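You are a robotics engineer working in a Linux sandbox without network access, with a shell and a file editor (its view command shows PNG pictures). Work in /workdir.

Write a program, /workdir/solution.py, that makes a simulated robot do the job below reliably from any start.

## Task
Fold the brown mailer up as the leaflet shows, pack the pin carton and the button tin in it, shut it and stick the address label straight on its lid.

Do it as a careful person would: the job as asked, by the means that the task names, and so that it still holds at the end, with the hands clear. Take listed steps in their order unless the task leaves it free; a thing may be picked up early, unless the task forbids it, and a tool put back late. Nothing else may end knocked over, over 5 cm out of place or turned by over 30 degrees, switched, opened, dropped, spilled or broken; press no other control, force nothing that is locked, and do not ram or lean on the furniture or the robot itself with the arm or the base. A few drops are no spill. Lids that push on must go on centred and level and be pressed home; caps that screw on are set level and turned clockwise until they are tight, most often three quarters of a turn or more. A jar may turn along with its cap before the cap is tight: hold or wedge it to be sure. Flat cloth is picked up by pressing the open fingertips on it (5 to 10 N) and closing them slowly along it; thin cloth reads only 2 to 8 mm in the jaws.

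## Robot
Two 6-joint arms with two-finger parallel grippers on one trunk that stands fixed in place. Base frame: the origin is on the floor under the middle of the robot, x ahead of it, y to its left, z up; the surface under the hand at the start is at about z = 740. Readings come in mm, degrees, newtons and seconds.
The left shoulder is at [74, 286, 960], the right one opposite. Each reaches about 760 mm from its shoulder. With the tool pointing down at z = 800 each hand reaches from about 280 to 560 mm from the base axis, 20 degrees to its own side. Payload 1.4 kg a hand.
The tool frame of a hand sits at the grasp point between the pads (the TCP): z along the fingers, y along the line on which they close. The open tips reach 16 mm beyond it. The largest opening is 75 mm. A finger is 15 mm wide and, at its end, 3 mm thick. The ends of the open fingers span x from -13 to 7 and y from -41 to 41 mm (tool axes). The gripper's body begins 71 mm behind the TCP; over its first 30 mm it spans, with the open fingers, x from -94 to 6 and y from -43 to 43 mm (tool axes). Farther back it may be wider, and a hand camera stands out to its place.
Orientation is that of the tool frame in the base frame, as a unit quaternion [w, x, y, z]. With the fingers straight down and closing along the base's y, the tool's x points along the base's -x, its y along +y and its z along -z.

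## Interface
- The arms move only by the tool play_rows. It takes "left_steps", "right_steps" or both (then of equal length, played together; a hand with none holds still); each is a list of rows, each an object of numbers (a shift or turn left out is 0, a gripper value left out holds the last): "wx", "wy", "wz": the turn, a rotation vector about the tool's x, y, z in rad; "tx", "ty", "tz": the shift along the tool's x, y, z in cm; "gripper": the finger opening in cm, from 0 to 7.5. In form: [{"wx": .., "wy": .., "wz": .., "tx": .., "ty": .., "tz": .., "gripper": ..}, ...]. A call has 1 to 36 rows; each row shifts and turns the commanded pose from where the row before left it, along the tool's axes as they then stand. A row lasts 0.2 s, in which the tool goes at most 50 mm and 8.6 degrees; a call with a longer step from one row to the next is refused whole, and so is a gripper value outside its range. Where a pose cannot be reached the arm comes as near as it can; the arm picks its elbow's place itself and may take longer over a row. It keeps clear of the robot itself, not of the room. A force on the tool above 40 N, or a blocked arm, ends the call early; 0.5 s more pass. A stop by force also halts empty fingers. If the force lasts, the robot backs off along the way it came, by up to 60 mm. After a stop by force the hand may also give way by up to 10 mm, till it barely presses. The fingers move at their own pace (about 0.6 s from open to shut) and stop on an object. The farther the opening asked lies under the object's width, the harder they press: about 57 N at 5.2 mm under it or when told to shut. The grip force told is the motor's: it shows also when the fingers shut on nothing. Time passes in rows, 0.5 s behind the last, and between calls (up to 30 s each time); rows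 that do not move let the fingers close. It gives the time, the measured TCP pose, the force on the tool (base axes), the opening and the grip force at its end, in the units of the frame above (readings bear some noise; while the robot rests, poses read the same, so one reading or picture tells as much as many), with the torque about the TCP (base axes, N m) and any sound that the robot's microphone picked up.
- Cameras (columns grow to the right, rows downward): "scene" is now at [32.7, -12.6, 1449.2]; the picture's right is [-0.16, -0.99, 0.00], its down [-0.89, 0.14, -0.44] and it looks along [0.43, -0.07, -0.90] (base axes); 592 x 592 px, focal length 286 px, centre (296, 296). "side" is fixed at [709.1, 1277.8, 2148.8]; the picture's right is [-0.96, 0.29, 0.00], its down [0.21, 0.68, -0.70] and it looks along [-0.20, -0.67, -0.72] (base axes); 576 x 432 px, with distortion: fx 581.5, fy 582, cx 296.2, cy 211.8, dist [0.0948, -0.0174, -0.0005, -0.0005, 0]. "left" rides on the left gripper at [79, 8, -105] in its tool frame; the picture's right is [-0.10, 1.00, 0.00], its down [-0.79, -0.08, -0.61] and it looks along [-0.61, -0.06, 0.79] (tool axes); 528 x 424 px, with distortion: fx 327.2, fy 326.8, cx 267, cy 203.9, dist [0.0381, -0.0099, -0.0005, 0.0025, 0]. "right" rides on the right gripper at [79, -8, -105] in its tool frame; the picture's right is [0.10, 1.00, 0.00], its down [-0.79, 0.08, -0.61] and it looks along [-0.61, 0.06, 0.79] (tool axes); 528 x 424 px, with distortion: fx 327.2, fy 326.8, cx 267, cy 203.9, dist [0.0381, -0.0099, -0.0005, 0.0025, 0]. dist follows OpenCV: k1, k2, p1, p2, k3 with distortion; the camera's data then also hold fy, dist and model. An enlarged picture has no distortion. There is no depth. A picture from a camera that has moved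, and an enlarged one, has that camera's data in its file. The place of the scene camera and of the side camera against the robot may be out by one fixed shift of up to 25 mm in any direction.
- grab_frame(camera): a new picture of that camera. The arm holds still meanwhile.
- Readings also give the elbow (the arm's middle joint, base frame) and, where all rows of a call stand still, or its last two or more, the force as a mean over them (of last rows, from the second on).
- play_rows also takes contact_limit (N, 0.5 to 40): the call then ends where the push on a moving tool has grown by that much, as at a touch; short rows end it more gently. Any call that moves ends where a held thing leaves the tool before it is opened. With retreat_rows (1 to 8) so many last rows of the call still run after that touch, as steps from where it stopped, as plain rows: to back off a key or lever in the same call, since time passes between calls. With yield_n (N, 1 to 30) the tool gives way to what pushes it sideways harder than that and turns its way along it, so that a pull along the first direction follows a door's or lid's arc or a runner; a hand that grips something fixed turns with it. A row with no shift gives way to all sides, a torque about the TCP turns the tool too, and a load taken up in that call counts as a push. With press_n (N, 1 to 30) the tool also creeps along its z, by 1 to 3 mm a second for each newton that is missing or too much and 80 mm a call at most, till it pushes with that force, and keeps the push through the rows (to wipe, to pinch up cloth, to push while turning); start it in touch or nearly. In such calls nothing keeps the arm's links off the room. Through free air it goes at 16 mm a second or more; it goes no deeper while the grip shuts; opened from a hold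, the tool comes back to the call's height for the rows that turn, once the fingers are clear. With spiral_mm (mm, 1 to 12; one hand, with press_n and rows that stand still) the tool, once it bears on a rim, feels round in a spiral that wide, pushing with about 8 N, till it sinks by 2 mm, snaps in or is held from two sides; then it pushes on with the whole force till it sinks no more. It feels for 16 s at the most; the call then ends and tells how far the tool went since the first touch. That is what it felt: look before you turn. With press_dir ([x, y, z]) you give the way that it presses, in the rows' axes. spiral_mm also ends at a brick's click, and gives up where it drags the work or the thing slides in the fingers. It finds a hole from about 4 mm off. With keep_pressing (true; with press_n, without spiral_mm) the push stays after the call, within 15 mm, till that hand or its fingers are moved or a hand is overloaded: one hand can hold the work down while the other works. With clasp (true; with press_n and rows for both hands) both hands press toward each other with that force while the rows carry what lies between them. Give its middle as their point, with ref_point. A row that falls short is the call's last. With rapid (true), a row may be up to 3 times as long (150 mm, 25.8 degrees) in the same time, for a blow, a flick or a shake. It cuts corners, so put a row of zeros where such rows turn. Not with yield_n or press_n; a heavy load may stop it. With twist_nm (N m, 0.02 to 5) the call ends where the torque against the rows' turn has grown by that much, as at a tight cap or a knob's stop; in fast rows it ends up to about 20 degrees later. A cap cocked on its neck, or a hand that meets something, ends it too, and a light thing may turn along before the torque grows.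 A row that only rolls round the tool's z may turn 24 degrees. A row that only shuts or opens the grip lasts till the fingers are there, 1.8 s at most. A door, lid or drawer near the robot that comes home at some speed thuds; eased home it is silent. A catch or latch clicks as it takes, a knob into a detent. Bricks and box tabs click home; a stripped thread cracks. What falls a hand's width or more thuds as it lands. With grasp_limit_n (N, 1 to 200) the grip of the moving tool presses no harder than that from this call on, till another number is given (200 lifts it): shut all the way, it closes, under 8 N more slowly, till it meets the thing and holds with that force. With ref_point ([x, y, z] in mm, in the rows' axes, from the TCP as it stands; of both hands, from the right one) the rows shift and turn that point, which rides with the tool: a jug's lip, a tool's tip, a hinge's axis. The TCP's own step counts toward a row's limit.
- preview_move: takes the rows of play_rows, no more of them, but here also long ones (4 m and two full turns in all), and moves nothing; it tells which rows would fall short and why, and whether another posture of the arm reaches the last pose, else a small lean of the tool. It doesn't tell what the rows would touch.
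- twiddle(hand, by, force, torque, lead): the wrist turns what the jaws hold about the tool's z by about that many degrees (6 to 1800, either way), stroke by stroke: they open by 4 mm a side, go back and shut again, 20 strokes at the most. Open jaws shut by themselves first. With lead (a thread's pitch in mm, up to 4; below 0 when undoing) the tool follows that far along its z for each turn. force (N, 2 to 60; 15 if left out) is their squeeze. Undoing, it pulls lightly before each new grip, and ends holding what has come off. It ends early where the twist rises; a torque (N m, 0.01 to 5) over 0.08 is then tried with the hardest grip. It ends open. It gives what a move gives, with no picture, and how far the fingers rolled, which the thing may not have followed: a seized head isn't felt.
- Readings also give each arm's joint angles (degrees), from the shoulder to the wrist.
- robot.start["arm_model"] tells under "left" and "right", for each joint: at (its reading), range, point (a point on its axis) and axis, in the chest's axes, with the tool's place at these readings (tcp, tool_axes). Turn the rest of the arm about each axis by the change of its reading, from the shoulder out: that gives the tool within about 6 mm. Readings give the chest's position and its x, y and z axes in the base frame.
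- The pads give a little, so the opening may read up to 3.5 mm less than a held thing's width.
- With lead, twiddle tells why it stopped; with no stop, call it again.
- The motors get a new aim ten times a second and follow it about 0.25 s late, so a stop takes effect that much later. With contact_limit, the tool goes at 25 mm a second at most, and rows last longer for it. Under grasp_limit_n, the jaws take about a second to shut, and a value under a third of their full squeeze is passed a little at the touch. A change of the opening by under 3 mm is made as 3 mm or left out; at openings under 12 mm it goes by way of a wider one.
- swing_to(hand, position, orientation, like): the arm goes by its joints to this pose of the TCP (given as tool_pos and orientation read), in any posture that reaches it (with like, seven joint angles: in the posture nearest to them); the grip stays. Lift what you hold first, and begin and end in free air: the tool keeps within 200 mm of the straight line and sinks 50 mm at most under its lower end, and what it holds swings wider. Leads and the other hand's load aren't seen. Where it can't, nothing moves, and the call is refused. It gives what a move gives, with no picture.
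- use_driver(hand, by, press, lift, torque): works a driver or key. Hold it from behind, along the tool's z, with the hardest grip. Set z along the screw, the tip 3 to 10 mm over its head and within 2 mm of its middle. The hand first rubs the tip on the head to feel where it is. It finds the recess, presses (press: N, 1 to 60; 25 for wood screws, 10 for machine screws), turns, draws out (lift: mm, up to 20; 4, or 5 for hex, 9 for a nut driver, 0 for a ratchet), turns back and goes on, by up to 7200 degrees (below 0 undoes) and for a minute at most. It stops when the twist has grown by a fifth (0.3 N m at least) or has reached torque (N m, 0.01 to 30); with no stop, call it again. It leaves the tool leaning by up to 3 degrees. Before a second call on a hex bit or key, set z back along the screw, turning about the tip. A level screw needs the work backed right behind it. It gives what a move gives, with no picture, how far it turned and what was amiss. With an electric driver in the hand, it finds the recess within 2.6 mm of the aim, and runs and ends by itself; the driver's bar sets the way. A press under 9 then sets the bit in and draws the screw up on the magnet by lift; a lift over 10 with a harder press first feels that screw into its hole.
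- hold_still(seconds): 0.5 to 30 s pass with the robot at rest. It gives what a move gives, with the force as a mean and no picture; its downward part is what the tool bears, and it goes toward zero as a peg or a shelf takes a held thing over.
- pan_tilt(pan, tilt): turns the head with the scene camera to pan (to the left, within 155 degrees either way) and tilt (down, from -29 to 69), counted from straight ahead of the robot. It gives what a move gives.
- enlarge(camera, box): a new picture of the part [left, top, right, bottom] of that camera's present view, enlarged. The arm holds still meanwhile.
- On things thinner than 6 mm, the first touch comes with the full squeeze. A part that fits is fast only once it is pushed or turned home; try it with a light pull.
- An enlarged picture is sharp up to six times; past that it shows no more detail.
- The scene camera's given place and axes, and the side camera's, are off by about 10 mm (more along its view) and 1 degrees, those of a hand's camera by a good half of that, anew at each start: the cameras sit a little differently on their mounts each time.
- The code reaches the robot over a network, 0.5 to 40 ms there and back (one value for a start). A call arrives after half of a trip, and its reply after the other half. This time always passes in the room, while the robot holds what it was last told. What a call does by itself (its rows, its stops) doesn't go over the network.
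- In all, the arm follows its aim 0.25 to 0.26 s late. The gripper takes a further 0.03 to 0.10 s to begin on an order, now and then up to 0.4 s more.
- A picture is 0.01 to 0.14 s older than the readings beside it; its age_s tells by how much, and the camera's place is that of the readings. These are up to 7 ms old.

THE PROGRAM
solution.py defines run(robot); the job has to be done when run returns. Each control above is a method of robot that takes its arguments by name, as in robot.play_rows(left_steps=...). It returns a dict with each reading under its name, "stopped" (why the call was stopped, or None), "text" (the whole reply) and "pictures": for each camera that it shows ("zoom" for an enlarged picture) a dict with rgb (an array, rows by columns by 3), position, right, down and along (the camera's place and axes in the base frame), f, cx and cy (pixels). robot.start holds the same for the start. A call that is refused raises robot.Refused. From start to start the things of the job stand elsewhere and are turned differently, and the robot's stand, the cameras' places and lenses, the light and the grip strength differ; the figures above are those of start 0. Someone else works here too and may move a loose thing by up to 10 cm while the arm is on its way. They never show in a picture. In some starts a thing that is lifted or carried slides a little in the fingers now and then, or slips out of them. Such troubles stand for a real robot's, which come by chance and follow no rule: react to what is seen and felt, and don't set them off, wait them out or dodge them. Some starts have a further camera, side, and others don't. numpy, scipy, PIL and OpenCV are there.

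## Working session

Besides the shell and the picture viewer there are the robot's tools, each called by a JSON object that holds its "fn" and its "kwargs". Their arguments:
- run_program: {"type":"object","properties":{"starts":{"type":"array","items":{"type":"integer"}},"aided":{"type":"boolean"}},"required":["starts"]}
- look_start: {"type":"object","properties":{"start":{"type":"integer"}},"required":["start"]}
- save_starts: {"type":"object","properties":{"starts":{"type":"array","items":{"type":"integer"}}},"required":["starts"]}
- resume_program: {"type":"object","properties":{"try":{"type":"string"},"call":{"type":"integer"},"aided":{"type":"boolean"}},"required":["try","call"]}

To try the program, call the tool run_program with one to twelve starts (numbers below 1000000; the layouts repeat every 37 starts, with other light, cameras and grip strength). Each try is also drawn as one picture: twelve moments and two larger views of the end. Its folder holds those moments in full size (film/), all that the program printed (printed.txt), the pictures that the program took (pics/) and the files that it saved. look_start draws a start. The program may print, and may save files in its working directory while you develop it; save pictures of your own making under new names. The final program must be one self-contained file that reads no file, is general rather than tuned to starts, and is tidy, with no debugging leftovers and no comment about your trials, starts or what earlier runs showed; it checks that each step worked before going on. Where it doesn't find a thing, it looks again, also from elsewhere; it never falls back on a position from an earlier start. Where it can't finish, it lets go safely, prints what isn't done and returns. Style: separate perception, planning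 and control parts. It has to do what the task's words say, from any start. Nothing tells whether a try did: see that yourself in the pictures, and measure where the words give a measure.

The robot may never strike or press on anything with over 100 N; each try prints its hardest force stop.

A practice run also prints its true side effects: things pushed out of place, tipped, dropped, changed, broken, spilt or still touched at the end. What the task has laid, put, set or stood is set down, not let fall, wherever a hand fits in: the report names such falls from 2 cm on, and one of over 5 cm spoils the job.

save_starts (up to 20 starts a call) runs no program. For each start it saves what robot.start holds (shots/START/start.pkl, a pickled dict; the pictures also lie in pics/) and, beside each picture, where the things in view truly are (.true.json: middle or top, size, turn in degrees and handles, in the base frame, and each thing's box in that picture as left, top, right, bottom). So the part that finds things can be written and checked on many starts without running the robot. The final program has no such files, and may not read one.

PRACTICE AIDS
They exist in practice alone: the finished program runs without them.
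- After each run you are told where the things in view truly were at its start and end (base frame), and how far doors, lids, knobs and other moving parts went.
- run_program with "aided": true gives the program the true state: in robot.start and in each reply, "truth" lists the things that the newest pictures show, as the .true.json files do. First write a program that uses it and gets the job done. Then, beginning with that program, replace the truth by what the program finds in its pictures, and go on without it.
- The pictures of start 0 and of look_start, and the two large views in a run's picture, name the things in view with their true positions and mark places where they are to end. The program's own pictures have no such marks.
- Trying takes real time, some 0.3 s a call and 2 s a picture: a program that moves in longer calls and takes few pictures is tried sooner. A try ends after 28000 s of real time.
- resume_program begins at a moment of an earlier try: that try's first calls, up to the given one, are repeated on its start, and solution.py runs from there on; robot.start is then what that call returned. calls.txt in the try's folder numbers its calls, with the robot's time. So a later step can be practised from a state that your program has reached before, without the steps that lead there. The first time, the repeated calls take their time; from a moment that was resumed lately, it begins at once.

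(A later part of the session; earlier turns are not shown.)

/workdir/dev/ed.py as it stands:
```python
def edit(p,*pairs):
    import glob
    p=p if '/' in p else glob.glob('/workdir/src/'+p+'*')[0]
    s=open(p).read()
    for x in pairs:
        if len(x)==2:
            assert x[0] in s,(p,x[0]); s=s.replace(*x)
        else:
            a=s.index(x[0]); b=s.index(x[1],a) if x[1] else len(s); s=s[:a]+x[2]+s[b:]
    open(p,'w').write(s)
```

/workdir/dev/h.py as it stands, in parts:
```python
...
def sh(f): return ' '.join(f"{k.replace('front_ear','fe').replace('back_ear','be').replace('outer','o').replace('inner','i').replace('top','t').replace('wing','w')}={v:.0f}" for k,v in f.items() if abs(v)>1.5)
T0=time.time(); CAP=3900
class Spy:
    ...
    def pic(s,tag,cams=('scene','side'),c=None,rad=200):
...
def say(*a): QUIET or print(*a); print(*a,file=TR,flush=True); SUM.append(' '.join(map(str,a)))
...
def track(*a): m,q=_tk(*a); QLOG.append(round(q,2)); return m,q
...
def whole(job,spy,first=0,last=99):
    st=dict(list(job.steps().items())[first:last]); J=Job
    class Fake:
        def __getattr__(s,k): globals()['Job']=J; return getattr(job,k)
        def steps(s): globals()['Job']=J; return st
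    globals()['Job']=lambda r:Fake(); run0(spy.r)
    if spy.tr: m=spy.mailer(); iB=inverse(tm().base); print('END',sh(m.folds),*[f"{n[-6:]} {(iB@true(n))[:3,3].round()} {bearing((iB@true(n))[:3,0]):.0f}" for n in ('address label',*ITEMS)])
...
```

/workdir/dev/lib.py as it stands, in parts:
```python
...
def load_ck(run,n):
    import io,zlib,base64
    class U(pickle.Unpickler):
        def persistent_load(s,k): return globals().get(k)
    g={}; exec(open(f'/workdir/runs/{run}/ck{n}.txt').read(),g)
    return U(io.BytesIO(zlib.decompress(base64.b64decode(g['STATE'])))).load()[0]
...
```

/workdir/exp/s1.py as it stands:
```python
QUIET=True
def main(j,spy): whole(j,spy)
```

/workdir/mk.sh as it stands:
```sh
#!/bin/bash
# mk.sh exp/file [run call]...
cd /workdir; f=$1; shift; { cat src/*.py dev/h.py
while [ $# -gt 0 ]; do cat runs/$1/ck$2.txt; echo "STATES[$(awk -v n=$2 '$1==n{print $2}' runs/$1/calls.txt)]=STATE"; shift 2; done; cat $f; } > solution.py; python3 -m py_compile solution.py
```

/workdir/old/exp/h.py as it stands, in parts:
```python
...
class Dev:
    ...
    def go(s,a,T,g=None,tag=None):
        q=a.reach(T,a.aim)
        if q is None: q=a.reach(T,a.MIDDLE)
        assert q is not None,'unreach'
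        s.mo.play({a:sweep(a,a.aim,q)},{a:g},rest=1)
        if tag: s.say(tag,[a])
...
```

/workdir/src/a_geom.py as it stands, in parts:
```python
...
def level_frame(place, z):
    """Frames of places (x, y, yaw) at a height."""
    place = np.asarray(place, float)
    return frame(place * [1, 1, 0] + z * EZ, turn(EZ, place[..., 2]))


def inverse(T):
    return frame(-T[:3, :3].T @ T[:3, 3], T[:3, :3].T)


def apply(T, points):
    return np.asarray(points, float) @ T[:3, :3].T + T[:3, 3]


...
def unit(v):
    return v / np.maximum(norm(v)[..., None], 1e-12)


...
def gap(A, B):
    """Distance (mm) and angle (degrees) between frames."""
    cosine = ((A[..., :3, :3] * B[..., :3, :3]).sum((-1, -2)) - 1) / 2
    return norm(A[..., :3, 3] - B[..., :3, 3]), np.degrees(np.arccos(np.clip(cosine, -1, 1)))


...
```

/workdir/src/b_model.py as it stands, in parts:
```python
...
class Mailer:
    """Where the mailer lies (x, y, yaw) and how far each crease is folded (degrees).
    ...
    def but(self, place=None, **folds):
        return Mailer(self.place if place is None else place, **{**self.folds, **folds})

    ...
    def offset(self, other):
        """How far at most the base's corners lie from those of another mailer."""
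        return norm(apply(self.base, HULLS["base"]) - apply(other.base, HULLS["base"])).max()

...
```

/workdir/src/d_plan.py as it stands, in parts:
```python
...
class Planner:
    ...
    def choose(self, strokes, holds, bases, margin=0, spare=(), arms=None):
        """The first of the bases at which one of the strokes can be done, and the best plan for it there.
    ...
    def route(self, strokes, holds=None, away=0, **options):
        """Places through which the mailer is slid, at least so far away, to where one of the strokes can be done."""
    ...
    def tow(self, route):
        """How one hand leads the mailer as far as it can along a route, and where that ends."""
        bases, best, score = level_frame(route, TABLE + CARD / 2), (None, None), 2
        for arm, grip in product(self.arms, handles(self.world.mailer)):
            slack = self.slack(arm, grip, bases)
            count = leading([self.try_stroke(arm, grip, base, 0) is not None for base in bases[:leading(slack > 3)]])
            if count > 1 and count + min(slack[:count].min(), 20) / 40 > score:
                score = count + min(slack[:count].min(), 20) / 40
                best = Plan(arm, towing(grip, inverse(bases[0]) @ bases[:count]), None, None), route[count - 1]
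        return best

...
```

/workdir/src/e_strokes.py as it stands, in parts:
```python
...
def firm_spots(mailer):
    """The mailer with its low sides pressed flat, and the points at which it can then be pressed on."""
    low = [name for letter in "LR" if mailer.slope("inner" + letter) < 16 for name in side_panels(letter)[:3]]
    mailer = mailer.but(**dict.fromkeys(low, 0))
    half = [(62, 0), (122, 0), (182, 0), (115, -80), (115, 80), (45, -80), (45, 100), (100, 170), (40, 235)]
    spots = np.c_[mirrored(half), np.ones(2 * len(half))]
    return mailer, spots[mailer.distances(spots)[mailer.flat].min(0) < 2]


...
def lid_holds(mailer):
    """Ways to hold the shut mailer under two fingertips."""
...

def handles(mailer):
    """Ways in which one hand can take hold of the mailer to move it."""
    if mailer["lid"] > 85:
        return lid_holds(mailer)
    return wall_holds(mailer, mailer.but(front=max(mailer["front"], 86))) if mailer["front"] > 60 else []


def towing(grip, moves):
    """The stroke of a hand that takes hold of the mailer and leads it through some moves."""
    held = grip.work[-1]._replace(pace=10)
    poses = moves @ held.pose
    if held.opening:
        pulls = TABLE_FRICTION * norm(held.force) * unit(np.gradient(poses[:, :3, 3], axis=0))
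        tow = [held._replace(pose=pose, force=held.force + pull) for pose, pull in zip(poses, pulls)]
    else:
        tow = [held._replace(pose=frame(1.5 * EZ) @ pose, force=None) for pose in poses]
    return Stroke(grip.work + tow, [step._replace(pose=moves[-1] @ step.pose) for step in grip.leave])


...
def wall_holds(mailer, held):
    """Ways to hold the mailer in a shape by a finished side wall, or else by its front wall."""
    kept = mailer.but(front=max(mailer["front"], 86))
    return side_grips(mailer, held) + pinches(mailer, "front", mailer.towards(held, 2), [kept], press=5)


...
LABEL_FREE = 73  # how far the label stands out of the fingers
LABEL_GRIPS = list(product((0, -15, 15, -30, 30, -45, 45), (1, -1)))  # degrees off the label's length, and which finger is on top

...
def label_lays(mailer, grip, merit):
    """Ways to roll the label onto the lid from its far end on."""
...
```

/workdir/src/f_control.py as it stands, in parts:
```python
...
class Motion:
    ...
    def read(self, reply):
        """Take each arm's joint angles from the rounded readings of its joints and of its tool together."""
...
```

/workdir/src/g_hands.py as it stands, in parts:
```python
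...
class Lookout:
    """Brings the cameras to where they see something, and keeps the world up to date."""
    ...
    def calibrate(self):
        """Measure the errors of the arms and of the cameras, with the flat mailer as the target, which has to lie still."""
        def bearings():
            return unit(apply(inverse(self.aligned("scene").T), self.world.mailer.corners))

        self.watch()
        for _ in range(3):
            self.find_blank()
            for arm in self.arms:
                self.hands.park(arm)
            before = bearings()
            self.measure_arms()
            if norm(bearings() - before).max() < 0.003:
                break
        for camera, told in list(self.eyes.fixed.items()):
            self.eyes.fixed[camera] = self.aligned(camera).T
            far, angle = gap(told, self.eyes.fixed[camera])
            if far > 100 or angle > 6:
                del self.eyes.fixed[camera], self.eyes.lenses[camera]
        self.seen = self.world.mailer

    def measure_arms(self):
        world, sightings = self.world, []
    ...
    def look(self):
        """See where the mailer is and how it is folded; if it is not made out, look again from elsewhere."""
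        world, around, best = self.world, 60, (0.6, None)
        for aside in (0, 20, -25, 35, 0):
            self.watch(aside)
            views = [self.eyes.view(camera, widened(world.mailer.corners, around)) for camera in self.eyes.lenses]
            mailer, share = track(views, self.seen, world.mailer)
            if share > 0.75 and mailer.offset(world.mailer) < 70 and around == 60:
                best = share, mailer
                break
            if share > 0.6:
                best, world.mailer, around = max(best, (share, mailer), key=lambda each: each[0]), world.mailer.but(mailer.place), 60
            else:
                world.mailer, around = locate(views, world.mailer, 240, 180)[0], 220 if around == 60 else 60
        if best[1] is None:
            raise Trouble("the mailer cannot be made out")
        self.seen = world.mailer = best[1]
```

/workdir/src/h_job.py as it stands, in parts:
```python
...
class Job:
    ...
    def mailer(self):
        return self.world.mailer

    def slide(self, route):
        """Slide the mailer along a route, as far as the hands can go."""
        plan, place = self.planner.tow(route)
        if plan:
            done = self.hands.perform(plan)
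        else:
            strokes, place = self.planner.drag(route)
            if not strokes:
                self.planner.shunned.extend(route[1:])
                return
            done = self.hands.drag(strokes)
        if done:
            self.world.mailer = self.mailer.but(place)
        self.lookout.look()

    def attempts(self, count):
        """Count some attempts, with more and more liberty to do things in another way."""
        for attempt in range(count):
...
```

```bash
cd /workdir && cat > /tmp/a.py <<'E'
exec(open('dev/lib.py').read())
d=load_ck('140_start37',885); P=d['planner']; W=P.world; a=P.arms[1]
for g in [(s,f) for f in (-1,1) for s in (-30,-15,0,15,30,45)]:
    H=label_lays(W.mailer,g,0); print(g)
    for x in (370,430,490,550):
        print(x,' | '.join(''.join((lambda p:(p.arm.hand[0] if p else '.'))(P.choose(H,None,level_frame([[x,y,yaw]],741.4),4,arms=[a])[1]).translate(str.maketrans('lr.','LR_') if yaw==-90 else {}) for yaw in range(-130,-40,10)) for y in (-200,-140,-80,-20,40,100)))
E
python3 /tmp/a.py
```

```text
(-30, -1)
370 ...._.rrr | ...._..rr | ...._..rr | ...._...r | ...._...r | ...._....
430 ...._rrrr | ...._.rrr | ...._..rr | ...._..rr | ...._...r | ...._...r
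490 ...._rrrr | ...._.rrr | ...._.rrr | ...._..rr | ...._..rr | ...._..rr
550 ...._rrrr | ...._rrrr | ...._.rrr | ...._.rrr | ...._..rr | ...._..rr
(-15, -1)
370 ...._rrrr | ...._.rrr | ...._.rrr | ...._..rr | ...._..rr | ...._...r
430 ....Rrrrr | ...._rrrr | ...._.rrr | ...._.rrr | ...._..rr | ...._..rr
490 ....Rrrrr | ...._rrrr | ...._rrrr | ...._.rrr | ...._.rrr | ...._..rr
550 ....Rrrrr | ....Rrrrr | ...._rrrr | ...._rrrr | ...._.rrr | ...._.rrr
(0, -1)
370 ....Rrrrr | ...._rrrr | ...._.rrr | ...._.rrr | ...._..rr | ...._..rr
430 ....Rrrrr | ....Rrrrr | ...._rrrr | ...._.rrr | ...._.rrr | ...._.rrr
490 ...rRrrrr | ....Rrrrr | ....Rrrrr | ...._rrrr | ...._.rrr | ...._.rrr
550 ...rRrrrr | ....Rrrrr | ....Rrrrr | ...._rrrr | ...._rrrr | ...._rrrr
(15, -1)
370 ....Rrr.r | ....Rrrrr | ...._rrrr | ...._rrrr | ...._.rrr | ...._.rrr
430 ...rRrrrr | ....Rrrrr | ....Rrrrr | ...._rrrr | ...._rrrr | ...._.rrr
490 ..rrRrrrr | ...rRrrrr | ....Rrrrr | ....Rrrrr | ...._rrrr | ...._rrrr
550 ..rrRrrrr | ...rRrrrr | ...rRrrrr | ....Rrrrr | ....Rrrrr | ...._rrrr
(30, -1)
370 ...._...r | ....Rr.rr | ....Rrrrr | ...._rrrr | ...._rrrr | ...._.rrr
430 ..r._.rrr | ...rRrrrr | ....Rrrrr | ....Rrrrr | ...._rrrr | ...._rrrr
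490 ..rrRrrrr | ...rRrrrr | ...rRrrrr | ....Rrrrr | ....Rrrrr | ...._rrrr
550 ..rrRrrr. | ..rrRrrrr | ...rRrrrr | ....Rrrrr | ....Rrrrr | ...._rrrr
(45, -1)
370 ...._.... | ...._.... | ...._.... | ...._.... | ...._.... | ...._....
430 ...._.... | ...._.... | ...._.... | ...._.... | ...._.... | ...._....
490 ...._.... | ...._.... | ...._.... | ...._.... | ...._.... | ...._....
550 ...._.... | ...._.... | ...._.... | ...._.... | ...._.... | ...._....
(-30, 1)
370 .rrrRrrrr | ..rrRrrrr | ...rRrrrr | ....Rrrrr | ...._rrrr | ...._.rrr
430 .rrrRrrrr | ..rrRrrrr | ...rRrrrr | ....Rrrrr | ...._rrrr | ...._.rrr
490 .rrrRrrrr | ..rrRrrrr | ...rRrrrr | ....Rrrrr | ...._rrrr | ...._.rrr
550 ..rrRrrrr | ...rRrrrr | ....Rrrrr | ...._rrrr | ...._.rrr | ...._..rr
(-15, 1)
370 rrrrRrrrr | rrrrRrrrr | .rrrRrrrr | ..rrRrrrr | ...rRrrrr | ....Rrrrr
430 rrrrRrrrr | rrrrRrrrr | .rrrRrrrr | ..rrRrrrr | ...rRrrrr | ....Rrrrr
490 rrrrRrrrr | rrrrRrrrr | .rrrRrrrr | ..rrRrrrr | ....Rrrrr | ...._rrrr
550 rrrrRrrrr | .rrrRrrrr | ..rrRrrrr | ...rRrrrr | ....Rrrrr | ...._.rrr
(0, 1)
370 rrrrRrrr. | rrrrRrrrr | rrrrRrrrr | rrrrRrrrr | .rrrRrrrr | ..rrRrrrr
430 rrrrRrrr. | rrrrRrrrr | rrrrRrrrr | rrrrRrrrr | .rrrRrrrr | ...rRrrrr
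490 rrrrRrrr. | rrrrRrrrr | rrrrRrrrr | .rrrRrrrr | ..rrRrrrr | ...rRrrrr
550 rrrrRrrr. | rrrrRrrrr | rrrrRrrrr | .rrrRrrrr | ...rRrrrr | ....Rrrrr
(15, 1)
370 rrrrRrr.. | rrrrRrrr. | rrrrRrrrr | rrrrRrrrr | rrrrRrrrr | .rrrRrrrr
430 rrrrRrr.. | rrrrRrrr. | rrrrRrrrr | rrrrRrrrr | rrrrRrrrr | .rrrRrrrr
490 rrrrRrr.. | rrrrRrrr. | rrrrRrrrr | rrrrRrrrr | rrrrRrrrr | .rrrRrrrr
550 rrrrRrr.. | rrrrRrrr. | rrrrRrrrr | rrrrRrrrr | .rrrRrrrr | ..rrRrrrr
(30, 1)
370 .rr.Rr... | .rrrRrr.. | .rrrRrrr. | .rrrRrrrr | .rrrRrrrr | .rrrRrrrr
430 rrrrRr... | rrrrRrr.. | rrrrRrrr. | rrrrRrrrr | rrrrRrrrr | rrrrRrrrr
490 rrrrRr... | rrrrRrr.. | rrrrRrrr. | rrrrRrrrr | rrrrRrrrr | rrrrRrrrr
550 rrrrRr... | rrrrRrr.. | rrrrRrrr. | rrrrRrrr. | rrrrRrrrr | rrrrRrrrr
(45, 1)
370 ...._.... | ...._.... | .rrrRrr.. | .rrrRrrr. | .rrrRrrrr | .rrrRrrrr
430 r..._.... | rrr.Rr... | rrrrRrr.. | rrrrRrrr. | rrrrRrrrr | rrrrRrrrr
490 ...rR.... | rrrrRr... | rrrrRrr.. | rrrrRrrr. | rrrrRrrr. | rrrrRrrrr
550 rrrrR.... | rrrrRr... | rrrrRrr.. | rrrrRrrr. | rrrrRrrr. | rrrrRrrrr
```

```bash
cd /workdir && cat > /tmp/e.py <<'E'
exec(open('dev/ed.py').read())
edit('e',('''    """The mailer with its low sides pressed flat, and the points at which it can then be pressed on."""
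''','''    """What there is of the mailer for a hand that presses on it to keep clear of, and the points that can be pressed on."""
    if mailer["lid"] > 85:
        return Mailer(mailer.place), np.array(list(product((-64, 64), (-30, 30), [59])))
'''),
('LABEL_GRIPS = list(product((0, -15, 15, -30, 30, -45, 45), (1, -1)))  # degrees off the label\'s length, and which finger is on top',
 'LABEL_GRIPS = list(product(range(-50, 51, 10), (1, -1)))  # degrees off the label\'s length, and which finger is on top'),
('def handles(mailer):','def towing(','''def handles(mailer, degrees):
    """Ways in which one hand can take hold of the mailer to move it, and to turn it by so many degrees."""
    if mailer["lid"] > 85:
        return lid_holds(mailer) if degrees < 6 else []
    return wall_holds(mailer, mailer.but(front=max(mailer["front"], 86))) if mailer["front"] > 60 else []


'''))
edit('d',('handles(self.world.mailer)','handles(self.world.mailer, np.ptp(route[:, 2]))'))
E
python3 /tmp/e.py; cat > exp/t1.py <<'E'
def main(j,spy):
    whole(j,spy,10,11)
    j.lookout.look()
    for d in ([0,0,10],[0,-20,20],[40,-40,-20],[-40,40,-10]):
        p=j.mailer.place; n=max(1,abs(d[2])//10)
        j.slide(np.linspace(p,p+d,n+1))
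    spy.pic('end')
E
./mk.sh exp/t1.py 129_start33 787
```

```text
(no output)
```

{"fn": "resume_program", "kwargs": {"try": "129_start33", "call": 787, "aided": true}}

```text
start 33: the program ran to its end; ended at 2149 s after 109 calls; force stops 0; side effects: none; picture: runs/141_start33/film.png
truly, at the start (base frame, mm): brown mailer middle [472.0, 164.0, 741.0], turned 75.0 degrees; pin carton middle [409.0, 556.0, 748.0], turned -40.0 degrees; brown mailer inside top [468.0, 165.0, 743.0], turned 75.0 degrees; button tin middle [296.0, 508.0, 748.0], turned -59.0 degrees; address label middle [493.0, -204.0, 815.0], turned -125.0 degrees; brown mailer left lid wing middle [286.0, 106.0, 741.0], turned to 0.0 degrees (shut 90.0, open 0.0); brown mailer right lid wing middle [338.0, 306.0, 741.0], turned to 0.0 degrees (shut 90.0, open 0.0); brown mailer tuck flap middle [237.0, 225.0, 741.0], turned to -0.0 degrees (shut 90.0, open 0.0); brown mailer lid middle [312.0, 206.0, 741.0], turned to -0.0 degrees (shut 90.0, open 0.0); brown mailer left back ear middle [364.0, 75.0, 741.0], turned to 0.0 degrees (shut 90.0, open 0.0); brown mailer right back ear middle [421.0, 295.0, 741.0], turned to 0.0 degrees (shut 90.0, open 0.0); brown mailer back wall middle [391.0, 185.0, 741.0], turned to -0.0 degrees (shut 90.0, open 0.0); brown mailer left inner wall middle [424.0, -16.0, 741.0], turned to 0.0 degrees (shut 90.0, open 0.0); brown mailer left wall top middle [432.0, 14.0, 741.0], turned to 0.0 degrees (shut 90.0, open 0.0); brown mailer left outer wall middle [441.0, 46.0, 741.0], turned to -0.0 degrees (shut 90.0, open 0.0); brown mailer right outer wall middle [503.0, 283.0, 741.0], turned to -0.0 degrees (shut 90.0, open 0.0)
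truly, at the end (base frame, mm): brown mailer middle [409.0, -25.0, 741.0], turned -89.0 degrees; pin carton middle [409.0, 6.0, 751.0], turned 1.0 degrees; brown mailer inside top [413.0, -25.0, 743.0], turned -89.0 degrees; button tin middle [410.0, -61.0, 751.0], turned -180.0 degrees; address label middle [493.0, -204.0, 815.0], turned -125.0 degrees; brown mailer right wall top middle [410.0, -115.0, 800.0], turned to 81.3 degrees (shut 90.0, open 0.0); brown mailer left wall top middle [408.0, 65.0, 800.0], turned to 82.2 degrees (shut 90.0, open 0.0); brown mailer right lid wing middle [411.0, -103.0, 776.0], turned to 101.8 degrees (shut 90.0, open 0.0); brown mailer right outer wall middle [410.0, -119.0, 771.0], turned to 89.6 degrees (shut 90.0, open 0.0); brown mailer left outer wall middle [408.0, 68.0, 771.0], turned to 89.6 degrees (shut 90.0, open 0.0); brown mailer left lid wing middle [409.0, 52.0, 776.0], turned to 102.3 degrees (shut 90.0, open 0.0); brown mailer right inner wall middle [410.0, -112.0, 772.0], turned to 97.9 degrees (shut 90.0, open 0.0); brown mailer left inner wall middle [408.0, 61.0, 772.0], turned to 97.1 degrees (shut 90.0, open 0.0); brown mailer lid middle [410.0, -25.0, 797.0], turned to 91.5 degrees (shut 90.0, open 0.0); brown mailer front wall middle [355.0, -26.0, 770.0], turned to 89.3 degrees (shut 90.0, open 0.0); brown mailer tuck flap middle [358.0, -26.0, 769.0], turned to 88.1 degrees (shut 90.0, open 0.0)
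truly, parts that move: brown mailer left lid wing turns from 90 (shut) to 0 (open) degrees: 0 at the start, 0 to 102.6 on the way, 102.3 at the end; brown mailer right lid wing turns from 90 (shut) to 0 (open) degrees: 0 at the start, 0 to 101.9 on the way, 101.8 at the end; brown mailer tuck flap turns from 90 (shut) to 0 (open) degrees: -0 at the start, -0 to 116 on the way, 88.1 at the end; brown mailer lid turns from 90 (shut) to 0 (open) degrees: -0 at the start, -0.2 to 91.5 on the way, 91.5 at the end; brown mailer left back ear turns from 90 (shut) to 0 (open) degrees: 0 at the start, 0 to 0 on the way, 0 at the end; brown mailer right back ear turns from 90 (shut) to 0 (open) degrees: 0 at the start, 0 to 0 on the way, 0 at the end; brown mailer back wall turns from 90 (shut) to 0 (open) degrees: -0 at the start, -0 to 91.3 on the way, 91 at the end; brown mailer left inner wall turns from 90 (shut) to 0 (open) degrees: 0 at the start, 0 to 97.9 on the way, 97.1 at the end
   ! 799 ['stopped in row 12 (right hand): the held thing left the tool; the commanded pose is now the measured one']
#812 t=1969  lid=91 tuck=88   
END front=89 back=91 lid=91 tuck=88 oR=90 tR=81 iR=98 beR=90 feR=90 wR=102 oL=90 tL=82 iL=97 beL=90 feL=90 wL=102  label [195.  85.  74.] -35 carton [-31.  -0.  10.] 90 on tin [36. -0. 10.] -90
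#820 t=1990  lid=91 tuck=88   
  slide to [407.  -7. -80.]
#838 t=2027 [410.  -6. -80.] lid=91 tuck=88  ERR wL=-22 
  slide to [409. -27. -61.]
#856 t=2064 [410. -29. -63.] tuck=88 wL=102  ERR wL=-22 
  slide to [448. -69. -83.]
#874 t=2103 [452. -60. -79.] tuck=88 wL=102  ERR wL=-22 
  slide to [411. -21. -89.]
#892 t=2146 [409. -22. -88.] tuck=88 wL=102  ERR wL=-22 
real 313 cpu 27
```

```bash
cd /workdir && cat > /tmp/e.py <<'E'
exec(open('dev/ed.py').read())
edit('g',('''        self.seen = self.world.mailer

''','''
'''),('track(views, self.seen, world.mailer)','track(views, self.seen or world.mailer, world.mailer)'))
edit('h',('''        """Slide the mailer along a route, as far as the hands can go."""
        plan, place = self.planner.tow(route)
''','''        """Slide the mailer along a route, as far as the hands can go; where they get nowhere is shunned from then on."""
        before, (plan, place) = self.mailer, self.planner.tow(route)
'''),('''            self.world.mailer = self.mailer.but(place)
        self.lookout.look()
''','''            self.world.mailer = self.mailer.but(place)
        self.lookout.look()
        if self.mailer.offset(before) < 5:
            self.planner.shunned.append(route[-1])
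'''))
E
python3 /tmp/e.py; sed -i 's/CAP=3900/CAP=5400/' dev/h.py; cat > exp/t2.py <<'E'
def main(j,spy):
    ma=Lookout.measure_arms; al=Lookout.aligned
    def f(s): say('measure',j.mailer.place); ma(s)
    def g(s,c): v=al(s,c); say(c,np.round(gap(v.T,s.eyes.fixed[c]),1),1000*unit(apply(inverse(v.T),j.mailer.corners))[[0,30],:2].ravel()); return v
    Lookout.measure_arms=f; Lookout.aligned=g
    whole(j,spy,0,1); print(list(j.hands.eyes.lenses),QLOG)
E
./mk.sh exp/t2.py
```

```text
(no output)
```

{"fn": "run_program", "kwargs": {"starts": [41,53], "aided": true}}

```text
start 41: the program ran to its end; ended at 209 s after 98 calls; force stops 0; side effects: none; picture: runs/142_start41/film.png
truly, at the start (base frame, mm): brown mailer middle [403.0, -144.0, 741.0], turned 21.0 degrees; pin carton middle [405.0, 366.0, 748.0], turned 141.0 degrees; brown mailer inside top [401.0, -141.0, 743.0], turned 21.0 degrees; button tin middle [256.0, 284.0, 748.0], turned 147.0 degrees; address label middle [305.0, -378.0, 815.0], turned -91.0 degrees; brown mailer tuck flap middle [317.0, 82.0, 741.0], turned to -0.0 degrees (shut 90.0, open 0.0); brown mailer left outer wall middle [288.0, -188.0, 741.0], turned to -0.0 degrees (shut 90.0, open 0.0); brown mailer left front ear middle [325.0, -261.0, 741.0], turned to -0.0 degrees (shut 90.0, open 0.0); brown mailer lid middle [345.0, 10.0, 741.0], turned to -0.0 degrees (shut 90.0, open 0.0); brown mailer left wall top middle [258.0, -199.0, 741.0], turned to 0.0 degrees (shut 90.0, open 0.0); brown mailer front wall middle [432.0, -222.0, 741.0], turned to 0.0 degrees (shut 90.0, open 0.0); brown mailer left inner wall middle [228.0, -210.0, 741.0], turned to 0.0 degrees (shut 90.0, open 0.0); brown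 mailer left back ear middle [268.0, -108.0, 741.0], turned to 0.0 degrees (shut 90.0, open 0.0); brown mailer right lid wing middle [441.0, 47.0, 741.0], turned to 0.0 degrees (shut 90.0, open 0.0); label feeder middle [346.0, -378.0, 777.0], turned -91.0 degrees; brown mailer left lid wing middle [248.0, -26.0, 741.0], turned to 0.0 degrees (shut 90.0, open 0.0)
truly, at the end (base frame, mm): brown mailer middle [403.0, -144.0, 741.0], turned 21.0 degrees; pin carton middle [405.0, 366.0, 748.0], turned 141.0 degrees; brown mailer inside top [401.0, -141.0, 743.0], turned 21.0 degrees; button tin middle [256.0, 284.0, 748.0], turned 147.0 degrees; address label middle [305.0, -378.0, 815.0], turned -91.0 degrees; label feeder middle [346.0, -378.0, 777.0], turned -91.0 degrees; brown mailer left front ear middle [325.0, -261.0, 741.0], turned to -0.0 degrees (shut 90.0, open 0.0); brown mailer left inner wall middle [228.0, -210.0, 741.0], turned to 0.0 degrees (shut 90.0, open 0.0); brown mailer left wall top middle [258.0, -199.0, 741.0], turned to 0.0 degrees (shut 90.0, open 0.0); brown mailer left outer wall middle [288.0, -188.0, 741.0], turned to -0.0 degrees (shut 90.0, open 0.0); brown mailer front wall middle [432.0, -222.0, 741.0], turned to 0.0 degrees (shut 90.0, open 0.0); brown mailer left back ear middle [268.0, -108.0, 741.0], turned to 0.0 degrees (shut 90.0, open 0.0)
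truly, parts that move: brown mailer tuck flap turns from 90 (shut) to 0 (open) degrees: -0 at the start, -0 to -0 on the way, -0 at the end; brown mailer left outer wall turns from 90 (shut) to 0 (open) degrees: -0 at the start, -0 to -0 on the way, -0 at the end; brown mailer left front ear turns from 90 (shut) to 0 (open) degrees: -0 at the start, -0 to -0 on the way, -0 at the end; brown mailer lid turns from 90 (shut) to 0 (open) degrees: -0 at the start, -0 to -0 on the way, -0 at the end; brown mailer left wall top turns from 90 (shut) to 0 (open) degrees: 0 at the start, 0 to 0 on the way, 0 at the end; brown mailer front wall turns from 90 (shut) to 0 (open) degrees: 0 at the start, 0 to 0 on the way, 0 at the end; brown mailer left inner wall turns from 90 (shut) to 0 (open) degrees: 0 at the start, 0 to 0 on the way, 0 at the end; brown mailer left back ear turns from 90 (shut) to 0 (open) degrees: 0 at the start, 0 to 0 on the way, 0 at the end
scene [55.4  2.4] [-58.3  12.1 -86.9  30.4]
measure [ 403.5 -156.1   19. ]
scene [24.2  1. ] [-58.3  12.1 -86.9  30.4]
scene [24.2  1. ] [-58.3  12.1 -86.9  30.4]
side [9.  0.4] [41.9 41.1 36.  34.5]
cal [ 395.2 -144.9   20.8] [ 403. -144.   21.] 161
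   fit label 43 d [1.1 0.1 0. ] [ 0.   0.  -0.7] q=0.99 err [ 1.5 -0.2  0. ] 0.5 tilt 0
    address label err [ 0.5 -0.4] 1.2 at [ 296. -379.  815.]
   fit pin carton 45 d [ 1.7 -0.2  0. ] [ 0.   0.  -0.2] q=0.87 err [5.  1.6 0.5] -0.3 tilt 0
    pin carton err [5.  1.6] -0.3 at [399. 365. 748.]
   fit button tin 47 d [ 2. -0.  0.] [0.  0.  0.7] q=0.85 err [3.7 1.9 0.5] 0.8 tilt 0
    button tin err [3.7 1.9] 0.8 at [250. 284. 748.]
#96 t=197     
END   label [-175. -183.   74.] -112 carton [185. 475.   7.] 120 on tin [ 16. 452.   7.] 126
['scene', 'right', 'left', 'side'] [0.85]
real 168 cpu 23

start 53: the program ran to its end; ended at 208 s after 98 calls; force stops 0; side effects: none; picture: runs/142_start53/film.png
truly, at the start (base frame, mm): brown mailer middle [389.0, 70.0, 741.0], turned 115.0 degrees; pin carton middle [324.0, 528.0, 748.0], turned -52.0 degrees; brown mailer inside top [385.0, 69.0, 743.0], turned 115.0 degrees; button tin middle [280.0, 412.0, 748.0], turned 4.0 degrees; address label middle [281.0, -242.0, 815.0], turned -76.0 degrees; label feeder middle [320.0, -233.0, 777.0], turned -76.0 degrees; brown mailer right inner wall middle [309.0, 239.0, 741.0], turned to 0.0 degrees (shut 90.0, open 0.0); brown mailer right wall top middle [322.0, 210.0, 741.0], turned to 0.0 degrees (shut 90.0, open 0.0); brown mailer right outer wall middle [336.0, 181.0, 741.0], turned to -0.0 degrees (shut 90.0, open 0.0); brown mailer right front ear middle [414.0, 208.0, 741.0], turned to -0.0 degrees (shut 90.0, open 0.0); brown mailer right back ear middle [266.0, 138.0, 741.0], turned to 0.0 degrees (shut 90.0, open 0.0); brown mailer left lid wing middle [283.0, -94.0, 741.0], turned to 0.0 degrees (shut 90.0, open 0.0); brown mailer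 right lid wing middle [195.0, 93.0, 741.0], turned to 0.0 degrees (shut 90.0, open 0.0); brown mailer left back ear middle [363.0, -67.0, 741.0], turned to 0.0 degrees (shut 90.0, open 0.0); brown mailer left inner wall middle [468.0, -99.0, 741.0], turned to 0.0 degrees (shut 90.0, open 0.0); brown mailer front wall middle [463.0, 106.0, 741.0], turned to 0.0 degrees (shut 90.0, open 0.0)
truly, at the end (base frame, mm): brown mailer middle [389.0, 70.0, 741.0], turned 115.0 degrees; pin carton middle [324.0, 528.0, 748.0], turned -52.0 degrees; brown mailer inside top [385.0, 69.0, 743.0], turned 115.0 degrees; button tin middle [280.0, 412.0, 748.0], turned 4.0 degrees; address label middle [281.0, -242.0, 815.0], turned -76.0 degrees; label feeder middle [320.0, -233.0, 777.0], turned -76.0 degrees; brown mailer right inner wall middle [309.0, 239.0, 741.0], turned to 0.0 degrees (shut 90.0, open 0.0); brown mailer right wall top middle [322.0, 210.0, 741.0], turned to 0.0 degrees (shut 90.0, open 0.0); brown mailer right outer wall middle [336.0, 181.0, 741.0], turned to -0.0 degrees (shut 90.0, open 0.0); brown mailer right front ear middle [414.0, 208.0, 741.0], turned to -0.0 degrees (shut 90.0, open 0.0); brown mailer right back ear middle [266.0, 138.0, 741.0], turned to 0.0 degrees (shut 90.0, open 0.0); brown mailer left lid wing middle [283.0, -94.0, 741.0], turned to 0.0 degrees (shut 90.0, open 0.0); brown mailer right lid wing middle [195.0, 93.0, 741.0], turned to 0.0 degrees (shut 90.0, open 0.0)
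truly, parts that move: brown mailer right inner wall turns from 90 (shut) to 0 (open) degrees: 0 at the start, 0 to 0 on the way, 0 at the end; brown mailer right wall top turns from 90 (shut) to 0 (open) degrees: 0 at the start, 0 to 0 on the way, 0 at the end; brown mailer right outer wall turns from 90 (shut) to 0 (open) degrees: -0 at the start, -0 to -0 on the way, -0 at the end; brown mailer right front ear turns from 90 (shut) to 0 (open) degrees: -0 at the start, -0 to -0 on the way, -0 at the end; brown mailer right back ear turns from 90 (shut) to 0 (open) degrees: 0 at the start, 0 to 0 on the way, 0 at the end; brown mailer left lid wing turns from 90 (shut) to 0 (open) degrees: 0 at the start, 0 to 0 on the way, 0 at the end; brown mailer right lid wing turns from 90 (shut) to 0 (open) degrees: 0 at the start, 0 to 0 on the way, 0 at the end; brown mailer left back ear turns from 90 (shut) to 0 (open) degrees: 0 at the start, 0 to 0 on the way, 0 at the end
scene [19.4  1. ] [ -64.7 -171.5 -117.   -37. ]
measure [399.   77.2 116. ]
scene [28.8  0.7] [ -64.8 -171.5 -117.   -36.9]
scene [28.6  0.7] [ -64.8 -171.5 -117.1  -36.9]
side [19.6  0.9] [-36.6  43.3  19.6  41.1]
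cal [380.4  70.5 115.2] [389.  70. 115.] 157
   fit label 43 d [1.  0.2 0. ] [ 0.   0.  -0.2] q=0.99 err [ 1.6 -2.1  0. ] -0.4 tilt 0
    address label err [ 0.6 -2.3] -0.2 at [ 274. -242.  815.]
   fit pin carton 46 d [ 0.  -1.1  0. ] [0.  0.  0.1] q=0.87 err [-1.1  2.2  0.5] 0.3 tilt 0
    pin carton err [-1.1  2.2] 0.3 at [314. 528. 748.]
   fit button tin 48 d [ 0.7 -0.5  0. ] [ 0.   0.  -0.1] q=0.88 err [0.5 1.8 0.5] 0.2 tilt 0
    button tin err [0.5 1.8] 0.2 at [270. 412. 748.]
#96 t=195     
END   label [-237.  230.   74.] 169 carton [ 443. -135.    7.] -167 on tin [356. -46.   7.] -111
['scene', 'right', 'left', 'side'] [0.83]
real 172 cpu 28
```

```bash
cd /workdir && sed -i 's/max() < 0.003:/max() < 0.0015:/' src/g_hands.py && cp -r src old/src_c19 && ./mk.sh exp/s1.py
```

```text
(no output)
```

{"fn": "run_program", "kwargs": {"starts": [39,42,43,44,46,47,48,49,50,74,78,82], "aided": true}}

```text
start 39: the program ran to its end; ended at 2378 s after 933 calls; force stops 0; side effects: none; picture: runs/143_start39/film.png
truly, at the start (base frame, mm): brown mailer middle [505.0, 186.0, 741.0], turned 172.0 degrees; pin carton middle [539.0, 428.0, 748.0], turned -164.0 degrees; brown mailer inside top [505.0, 182.0, 743.0], turned 172.0 degrees; button tin middle [403.0, 462.0, 748.0], turned 144.0 degrees; address label middle [383.0, -162.0, 815.0], turned -94.0 degrees; brown mailer right lid wing middle [379.0, 38.0, 741.0], turned to 0.0 degrees (shut 90.0, open 0.0); brown mailer right front ear middle [405.0, 284.0, 741.0], turned to -0.0 degrees (shut 90.0, open 0.0); brown mailer right back ear middle [381.0, 122.0, 741.0], turned to 0.0 degrees (shut 90.0, open 0.0); brown mailer right inner wall middle [321.0, 213.0, 741.0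], turned to -0.0 degrees (shut 90.0, open 0.0); brown mailer right wall top middle [352.0, 209.0, 741.0], turned to -0.0 degrees (shut 90.0, open 0.0); brown mailer right outer wall middle [384.0, 204.0, 741.0], turned to -0.0 degrees (shut 90.0, open 0.0); label feeder middle [423.0, -165.0, 777.0], turned -94.0 degrees; brown mailer tuck flap middle [470.0, -53.0, 741.0], turned to -0.0 degrees (shut 90.0, open 0.0); brown mailer lid middle [481.0, 23.0, 741.0], turned to -0.0 degrees (shut 90.0, open 0.0); brown mailer front wall middle [518.0, 268.0, 741.0], turned to 0.0 degrees (shut 90.0, open 0.0); brown mailer back wall middle [493.0, 104.0, 741.0], turned to -0.0 degrees (shut 90.0, open 0.0)
truly, at the end (base frame, mm): brown mailer middle [420.0, 9.0, 741.0], turned -89.0 degrees; pin carton middle [422.0, 40.0, 751.0], turned -180.0 degrees; brown mailer inside top [424.0, 9.0, 743.0], turned -89.0 degrees; button tin middle [420.0, -26.0, 751.0], turned -179.0 degrees; address label middle [422.0, -12.0, 799.0], turned -94.0 degrees; label feeder middle [423.0, -165.0, 777.0], turned -94.0 degrees; brown mailer left wall top middle [419.0, 99.0, 800.0], turned to 82.5 degrees (shut 90.0, open 0.0); brown mailer left front ear middle [388.0, 98.0, 769.0], turned to 89.5 degrees (shut 90.0, open 0.0); brown mailer left outer wall middle [419.0, 102.0, 771.0], turned to 89.6 degrees (shut 90.0, open 0.0); brown mailer left inner wall middle [419.0, 95.0, 772.0], turned to 96.8 degrees (shut 90.0, open 0.0); brown mailer left lid wing middle [420.0, 86.0, 776.0], turned to 102.3 degrees (shut 90.0, open 0.0); brown mailer right wall top middle [421.0, -82.0, 800.0], turned to 81.8 degrees (shut 90.0, open 0.0)
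truly, parts that move: brown mailer right lid wing turns from 90 (shut) to 0 (open) degrees: 0 at the start, -0.6 to 172 on the way, 102.1 at the end; brown mailer right front ear turns from 90 (shut) to 0 (open) degrees: -0 at the start, -27.8 to 141 on the way, 89.5 at the end; brown mailer right back ear turns from 90 (shut) to 0 (open) degrees: 0 at the start, -57.4 to 143.9 on the way, 89.5 at the end; brown mailer right inner wall turns from 90 (shut) to 0 (open) degrees: -0 at the start, -0.6 to 111.1 on the way, 97.5 at the end; brown mailer right wall top turns from 90 (shut) to 0 (open) degrees: -0 at the start, -0.8 to 98.9 on the way, 81.8 at the end; brown mailer right outer wall turns from 90 (shut) to 0 (open) degrees: -0 at the start, -3.2 to 90.5 on the way, 89.6 at the end; brown mailer tuck flap turns from 90 (shut) to 0 (open) degrees: -0 at the start, -0 to 116 on the way, 88 at the end; brown mailer lid turns from 90 (shut) to 0 (open) degrees: -0 at the start, -4.7 to 91.5 on the way, 91.5 at the end
END front=89 back=91 lid=92 tuck=88 oR=90 tR=82 iR=98 beR=90 feR=90 wR=102 oL=90 tL=82 iL=97 beL=90 feL=90 wL=102  label [21.  2. 58.] -5 carton [-31.   3.  10.] -91 on tin [35. -1. 10.] -90
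real 3432 cpu 293

start 42: the program ran to its end; ended at 2542 s after 1000 calls; force stops 2, the hardest at 44 N; side effects: none; picture: runs/143_start42/film.png
truly, at the start (base frame, mm): brown mailer middle [369.0, -107.0, 741.0], turned 35.0 degrees; pin carton middle [554.0, 244.0, 748.0], turned 91.0 degrees; brown mailer inside top [367.0, -103.0, 743.0], turned 35.0 degrees; button tin middle [244.0, 253.0, 748.0], turned -19.0 degrees; address label middle [395.0, -363.0, 815.0], turned -81.0 degrees; brown mailer left front ear middle [324.0, -239.0, 741.0], turned to -0.0 degrees (shut 90.0, open 0.0); brown mailer right lid wing middle [358.0, 88.0, 741.0], turned to 0.0 degrees (shut 90.0, open 0.0); brown mailer front wall middle [417.0, -174.0, 741.0], turned to 0.0 degrees (shut 90.0, open 0.0); brown mailer left outer wall middle [269.0, -177.0, 741.0], turned to -0.0 degrees (shut 90.0, open 0.0); brown mailer tuck flap middle [229.0, 91.0, 741.0], turned to -0.0 degrees (shut 90.0, open 0.0); brown mailer left wall top middle [243.0, -196.0, 741.0], turned to 0.0 degrees (shut 90.0, open 0.0); brown mailer lid middle [274.0, 28.0, 741.0], turned to -0.0 degrees (shut 90.0, open 0.0); brown mailer left inner wall middle [217.0, -215.0, 741.0], turned to 0.0 degrees (shut 90.0, open 0.0); label feeder middle [435.0, -356.0, 777.0], turned -81.0 degrees; brown mailer left back ear middle [229.0, -106.0, 741.0], turned to 0.0 degrees (shut 90.0, open 0.0); brown mailer right back ear middle [415.0, 26.0, 741.0], turned to 0.0 degrees (shut 90.0, open 0.0)
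truly, at the end (base frame, mm): brown mailer middle [415.0, -3.0, 741.0], turned -91.0 degrees; pin carton middle [418.0, 27.0, 751.0], turned 179.0 degrees; brown mailer inside top [419.0, -3.0, 743.0], turned -91.0 degrees; button tin middle [412.0, -39.0, 751.0], turned -2.0 degrees; address label middle [417.0, -25.0, 799.0], turned -92.0 degrees; label feeder middle [435.0, -357.0, 777.0], turned -81.0 degrees; brown mailer right wall top middle [413.0, -93.0, 800.0], turned to 82.0 degrees (shut 90.0, open 0.0); brown mailer left wall top middle [417.0, 88.0, 800.0], turned to 85.9 degrees (shut 90.0, open 0.0); brown mailer left front ear middle [387.0, 88.0, 769.0], turned to 89.5 degrees (shut 90.0, open 0.0); brown mailer right front ear middle [383.0, -92.0, 769.0], turned to 89.5 degrees (shut 90.0, open 0.0); brown mailer right outer wall middle [413.0, -96.0, 771.0], turned to 89.6 degrees (shut 90.0, open 0.0); brown mailer left outer wall middle [417.0, 91.0, 771.0], turned to 89.5 degrees (shut 90.0, open 0.0)
truly, parts that move: brown mailer left front ear turns from 90 (shut) to 0 (open) degrees: -0 at the start, -0.4 to 140.4 on the way, 89.5 at the end; brown mailer right lid wing turns from 90 (shut) to 0 (open) degrees: 0 at the start, -2 to 172 on the way, 101.9 at the end; brown mailer front wall turns from 90 (shut) to 0 (open) degrees: 0 at the start, 0 to 134.5 on the way, 89.4 at the end; brown mailer left outer wall turns from 90 (shut) to 0 (open) degrees: -0 at the start, -1.3 to 90.4 on the way, 89.5 at the end; brown mailer tuck flap turns from 90 (shut) to 0 (open) degrees: -0 at the start, -0 to 116 on the way, 88.1 at the end; brown mailer left wall top turns from 90 (shut) to 0 (open) degrees: 0 at the start, 0 to 98.1 on the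 way, 85.9 at the end; brown mailer lid turns from 90 (shut) to 0 (open) degrees: -0 at the start, -2.3 to 91.5 on the way, 91.5 at the end; brown mailer left inner wall turns from 90 (shut) to 0 (open) degrees: 0 at the start, 0 to 106.9 on the way, 93.4 at the end
END front=89 back=91 lid=92 tuck=88 oR=90 tR=82 iR=97 beR=90 feR=90 wR=102 oL=90 tL=86 iL=93 beL=90 feL=90 wL=103  label [22.  2. 58.] -1 carton [-30.   2.  10.] -90 on tin [36. -2. 10.] 89
real 3752 cpu 339

start 43: the program ran to its end; ended at 2224 s after 894 calls; force stops 0; side effects: none; picture: runs/143_start43/film.png
truly, at the start (base frame, mm): brown mailer middle [400.0, 158.0, 741.0], turned -146.0 degrees; pin carton middle [483.0, 404.0, 748.0], turned 177.0 degrees; brown mailer inside top [402.0, 155.0, 743.0], turned -146.0 degrees; button tin middle [242.0, 442.0, 748.0], turned -14.0 degrees; address label middle [463.0, -311.0, 815.0], turned -57.0 degrees; brown mailer right inner wall middle [244.0, 55.0, 741.0], turned to 0.0 degrees (shut 90.0, open 0.0); brown mailer right back ear middle [350.0, 27.0, 741.0], turned to 0.0 degrees (shut 90.0, open 0.0); brown mailer right wall top middle [271.0, 72.0, 741.0], turned to 0.0 degrees (shut 90.0, open 0.0); brown mailer right outer wall middle [298.0, 90.0, 741.0], turned to -0.0 degrees (shut 90.0, open 0.0); brown mailer right lid wing middle [405.0, -37.0, 741.0], turned to 0.0 degrees (shut 90.0, open 0.0); brown mailer front wall middle [354.0, 227.0, 741.0], turned to 0.0 degrees (shut 90.0, open 0.0); brown mailer left front ear middle [449.0, 289.0, 741.0], turned to -0.0 degrees (shut 90.0, open 0.0); brown mailer right front ear middle [260.0, 163.0, 741.0], turned to -0.0 degrees (shut 90.0, open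 0.0); brown mailer back wall middle [446.0, 89.0, 741.0], turned to -0.0 degrees (shut 90.0, open 0.0); brown mailer lid middle [491.0, 21.0, 741.0], turned to -0.0 degrees (shut 90.0, open 0.0); brown mailer left outer wall middle [502.0, 226.0, 741.0], turned to -0.0 degrees (shut 90.0, open 0.0)
truly, at the end (base frame, mm): brown mailer middle [429.0, -45.0, 741.0], turned -93.0 degrees; pin carton middle [433.0, -12.0, 751.0], turned 177.0 degrees; brown mailer inside top [433.0, -45.0, 743.0], turned -93.0 degrees; button tin middle [427.0, -79.0, 751.0], turned -4.0 degrees; address label middle [432.0, -66.0, 799.0], turned -93.0 degrees; label feeder middle [497.0, -289.0, 777.0], turned -57.0 degrees; brown mailer right wall top middle [425.0, -135.0, 800.0], turned to 81.2 degrees (shut 90.0, open 0.0); brown mailer right front ear middle [394.0, -133.0, 769.0], turned to 89.5 degrees (shut 90.0, open 0.0); brown mailer right outer wall middle [425.0, -138.0, 771.0], turned to 89.6 degrees (shut 90.0, open 0.0); brown mailer right inner wall middle [425.0, -131.0, 772.0], turned to 98.0 degrees (shut 90.0, open 0.0); brown mailer right lid wing middle [426.0, -122.0, 776.0], turned to 101.9 degrees (shut 90.0, open 0.0); brown mailer right back ear middle [455.0, -136.0, 769.0], turned to 89.5 degrees (shut 90.0, open 0.0)
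truly, parts that move: brown mailer right inner wall turns from 90 (shut) to 0 (open) degrees: 0 at the start, 0 to 110.9 on the way, 98 at the end; brown mailer right back ear turns from 90 (shut) to 0 (open) degrees: 0 at the start, -49.2 to 147.5 on the way, 89.5 at the end; brown mailer right wall top turns from 90 (shut) to 0 (open) degrees: 0 at the start, -0.1 to 98.2 on the way, 81.2 at the end; brown mailer right outer wall turns from 90 (shut) to 0 (open) degrees: -0 at the start, -0 to 90.4 on the way, 89.6 at the end; brown mailer right lid wing turns from 90 (shut) to 0 (open) degrees: 0 at the start, -1.2 to 172 on the way, 101.9 at the end; brown mailer front wall turns from 90 (shut) to 0 (open) degrees: 0 at the start, 0 to 141.2 on the way, 89.4 at the end; brown mailer left front ear turns from 90 (shut) to 0 (open) degrees: -0 at the start, -10.1 to 145 on the way, 89.5 at the end; brown mailer right front ear turns from 90 (shut) to 0 (open) degrees: -0 at the start, -10.1 to 144.5 on the way, 89.5 at the end
END front=89 back=91 lid=92 tuck=88 oR=90 tR=81 iR=98 beR=90 feR=90 wR=102 oL=90 tL=82 iL=98 beL=90 feL=90 wL=102  label [21.  4. 58.] 0 carton [-33.   2.  10.] -90 on tin [34. -0. 10.] 89
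real 3306 cpu 268

start 44: the program ran to its end; ended at 3223 s after 1254 calls; force stops 0; side effects: none; picture: runs/143_start44/film.png
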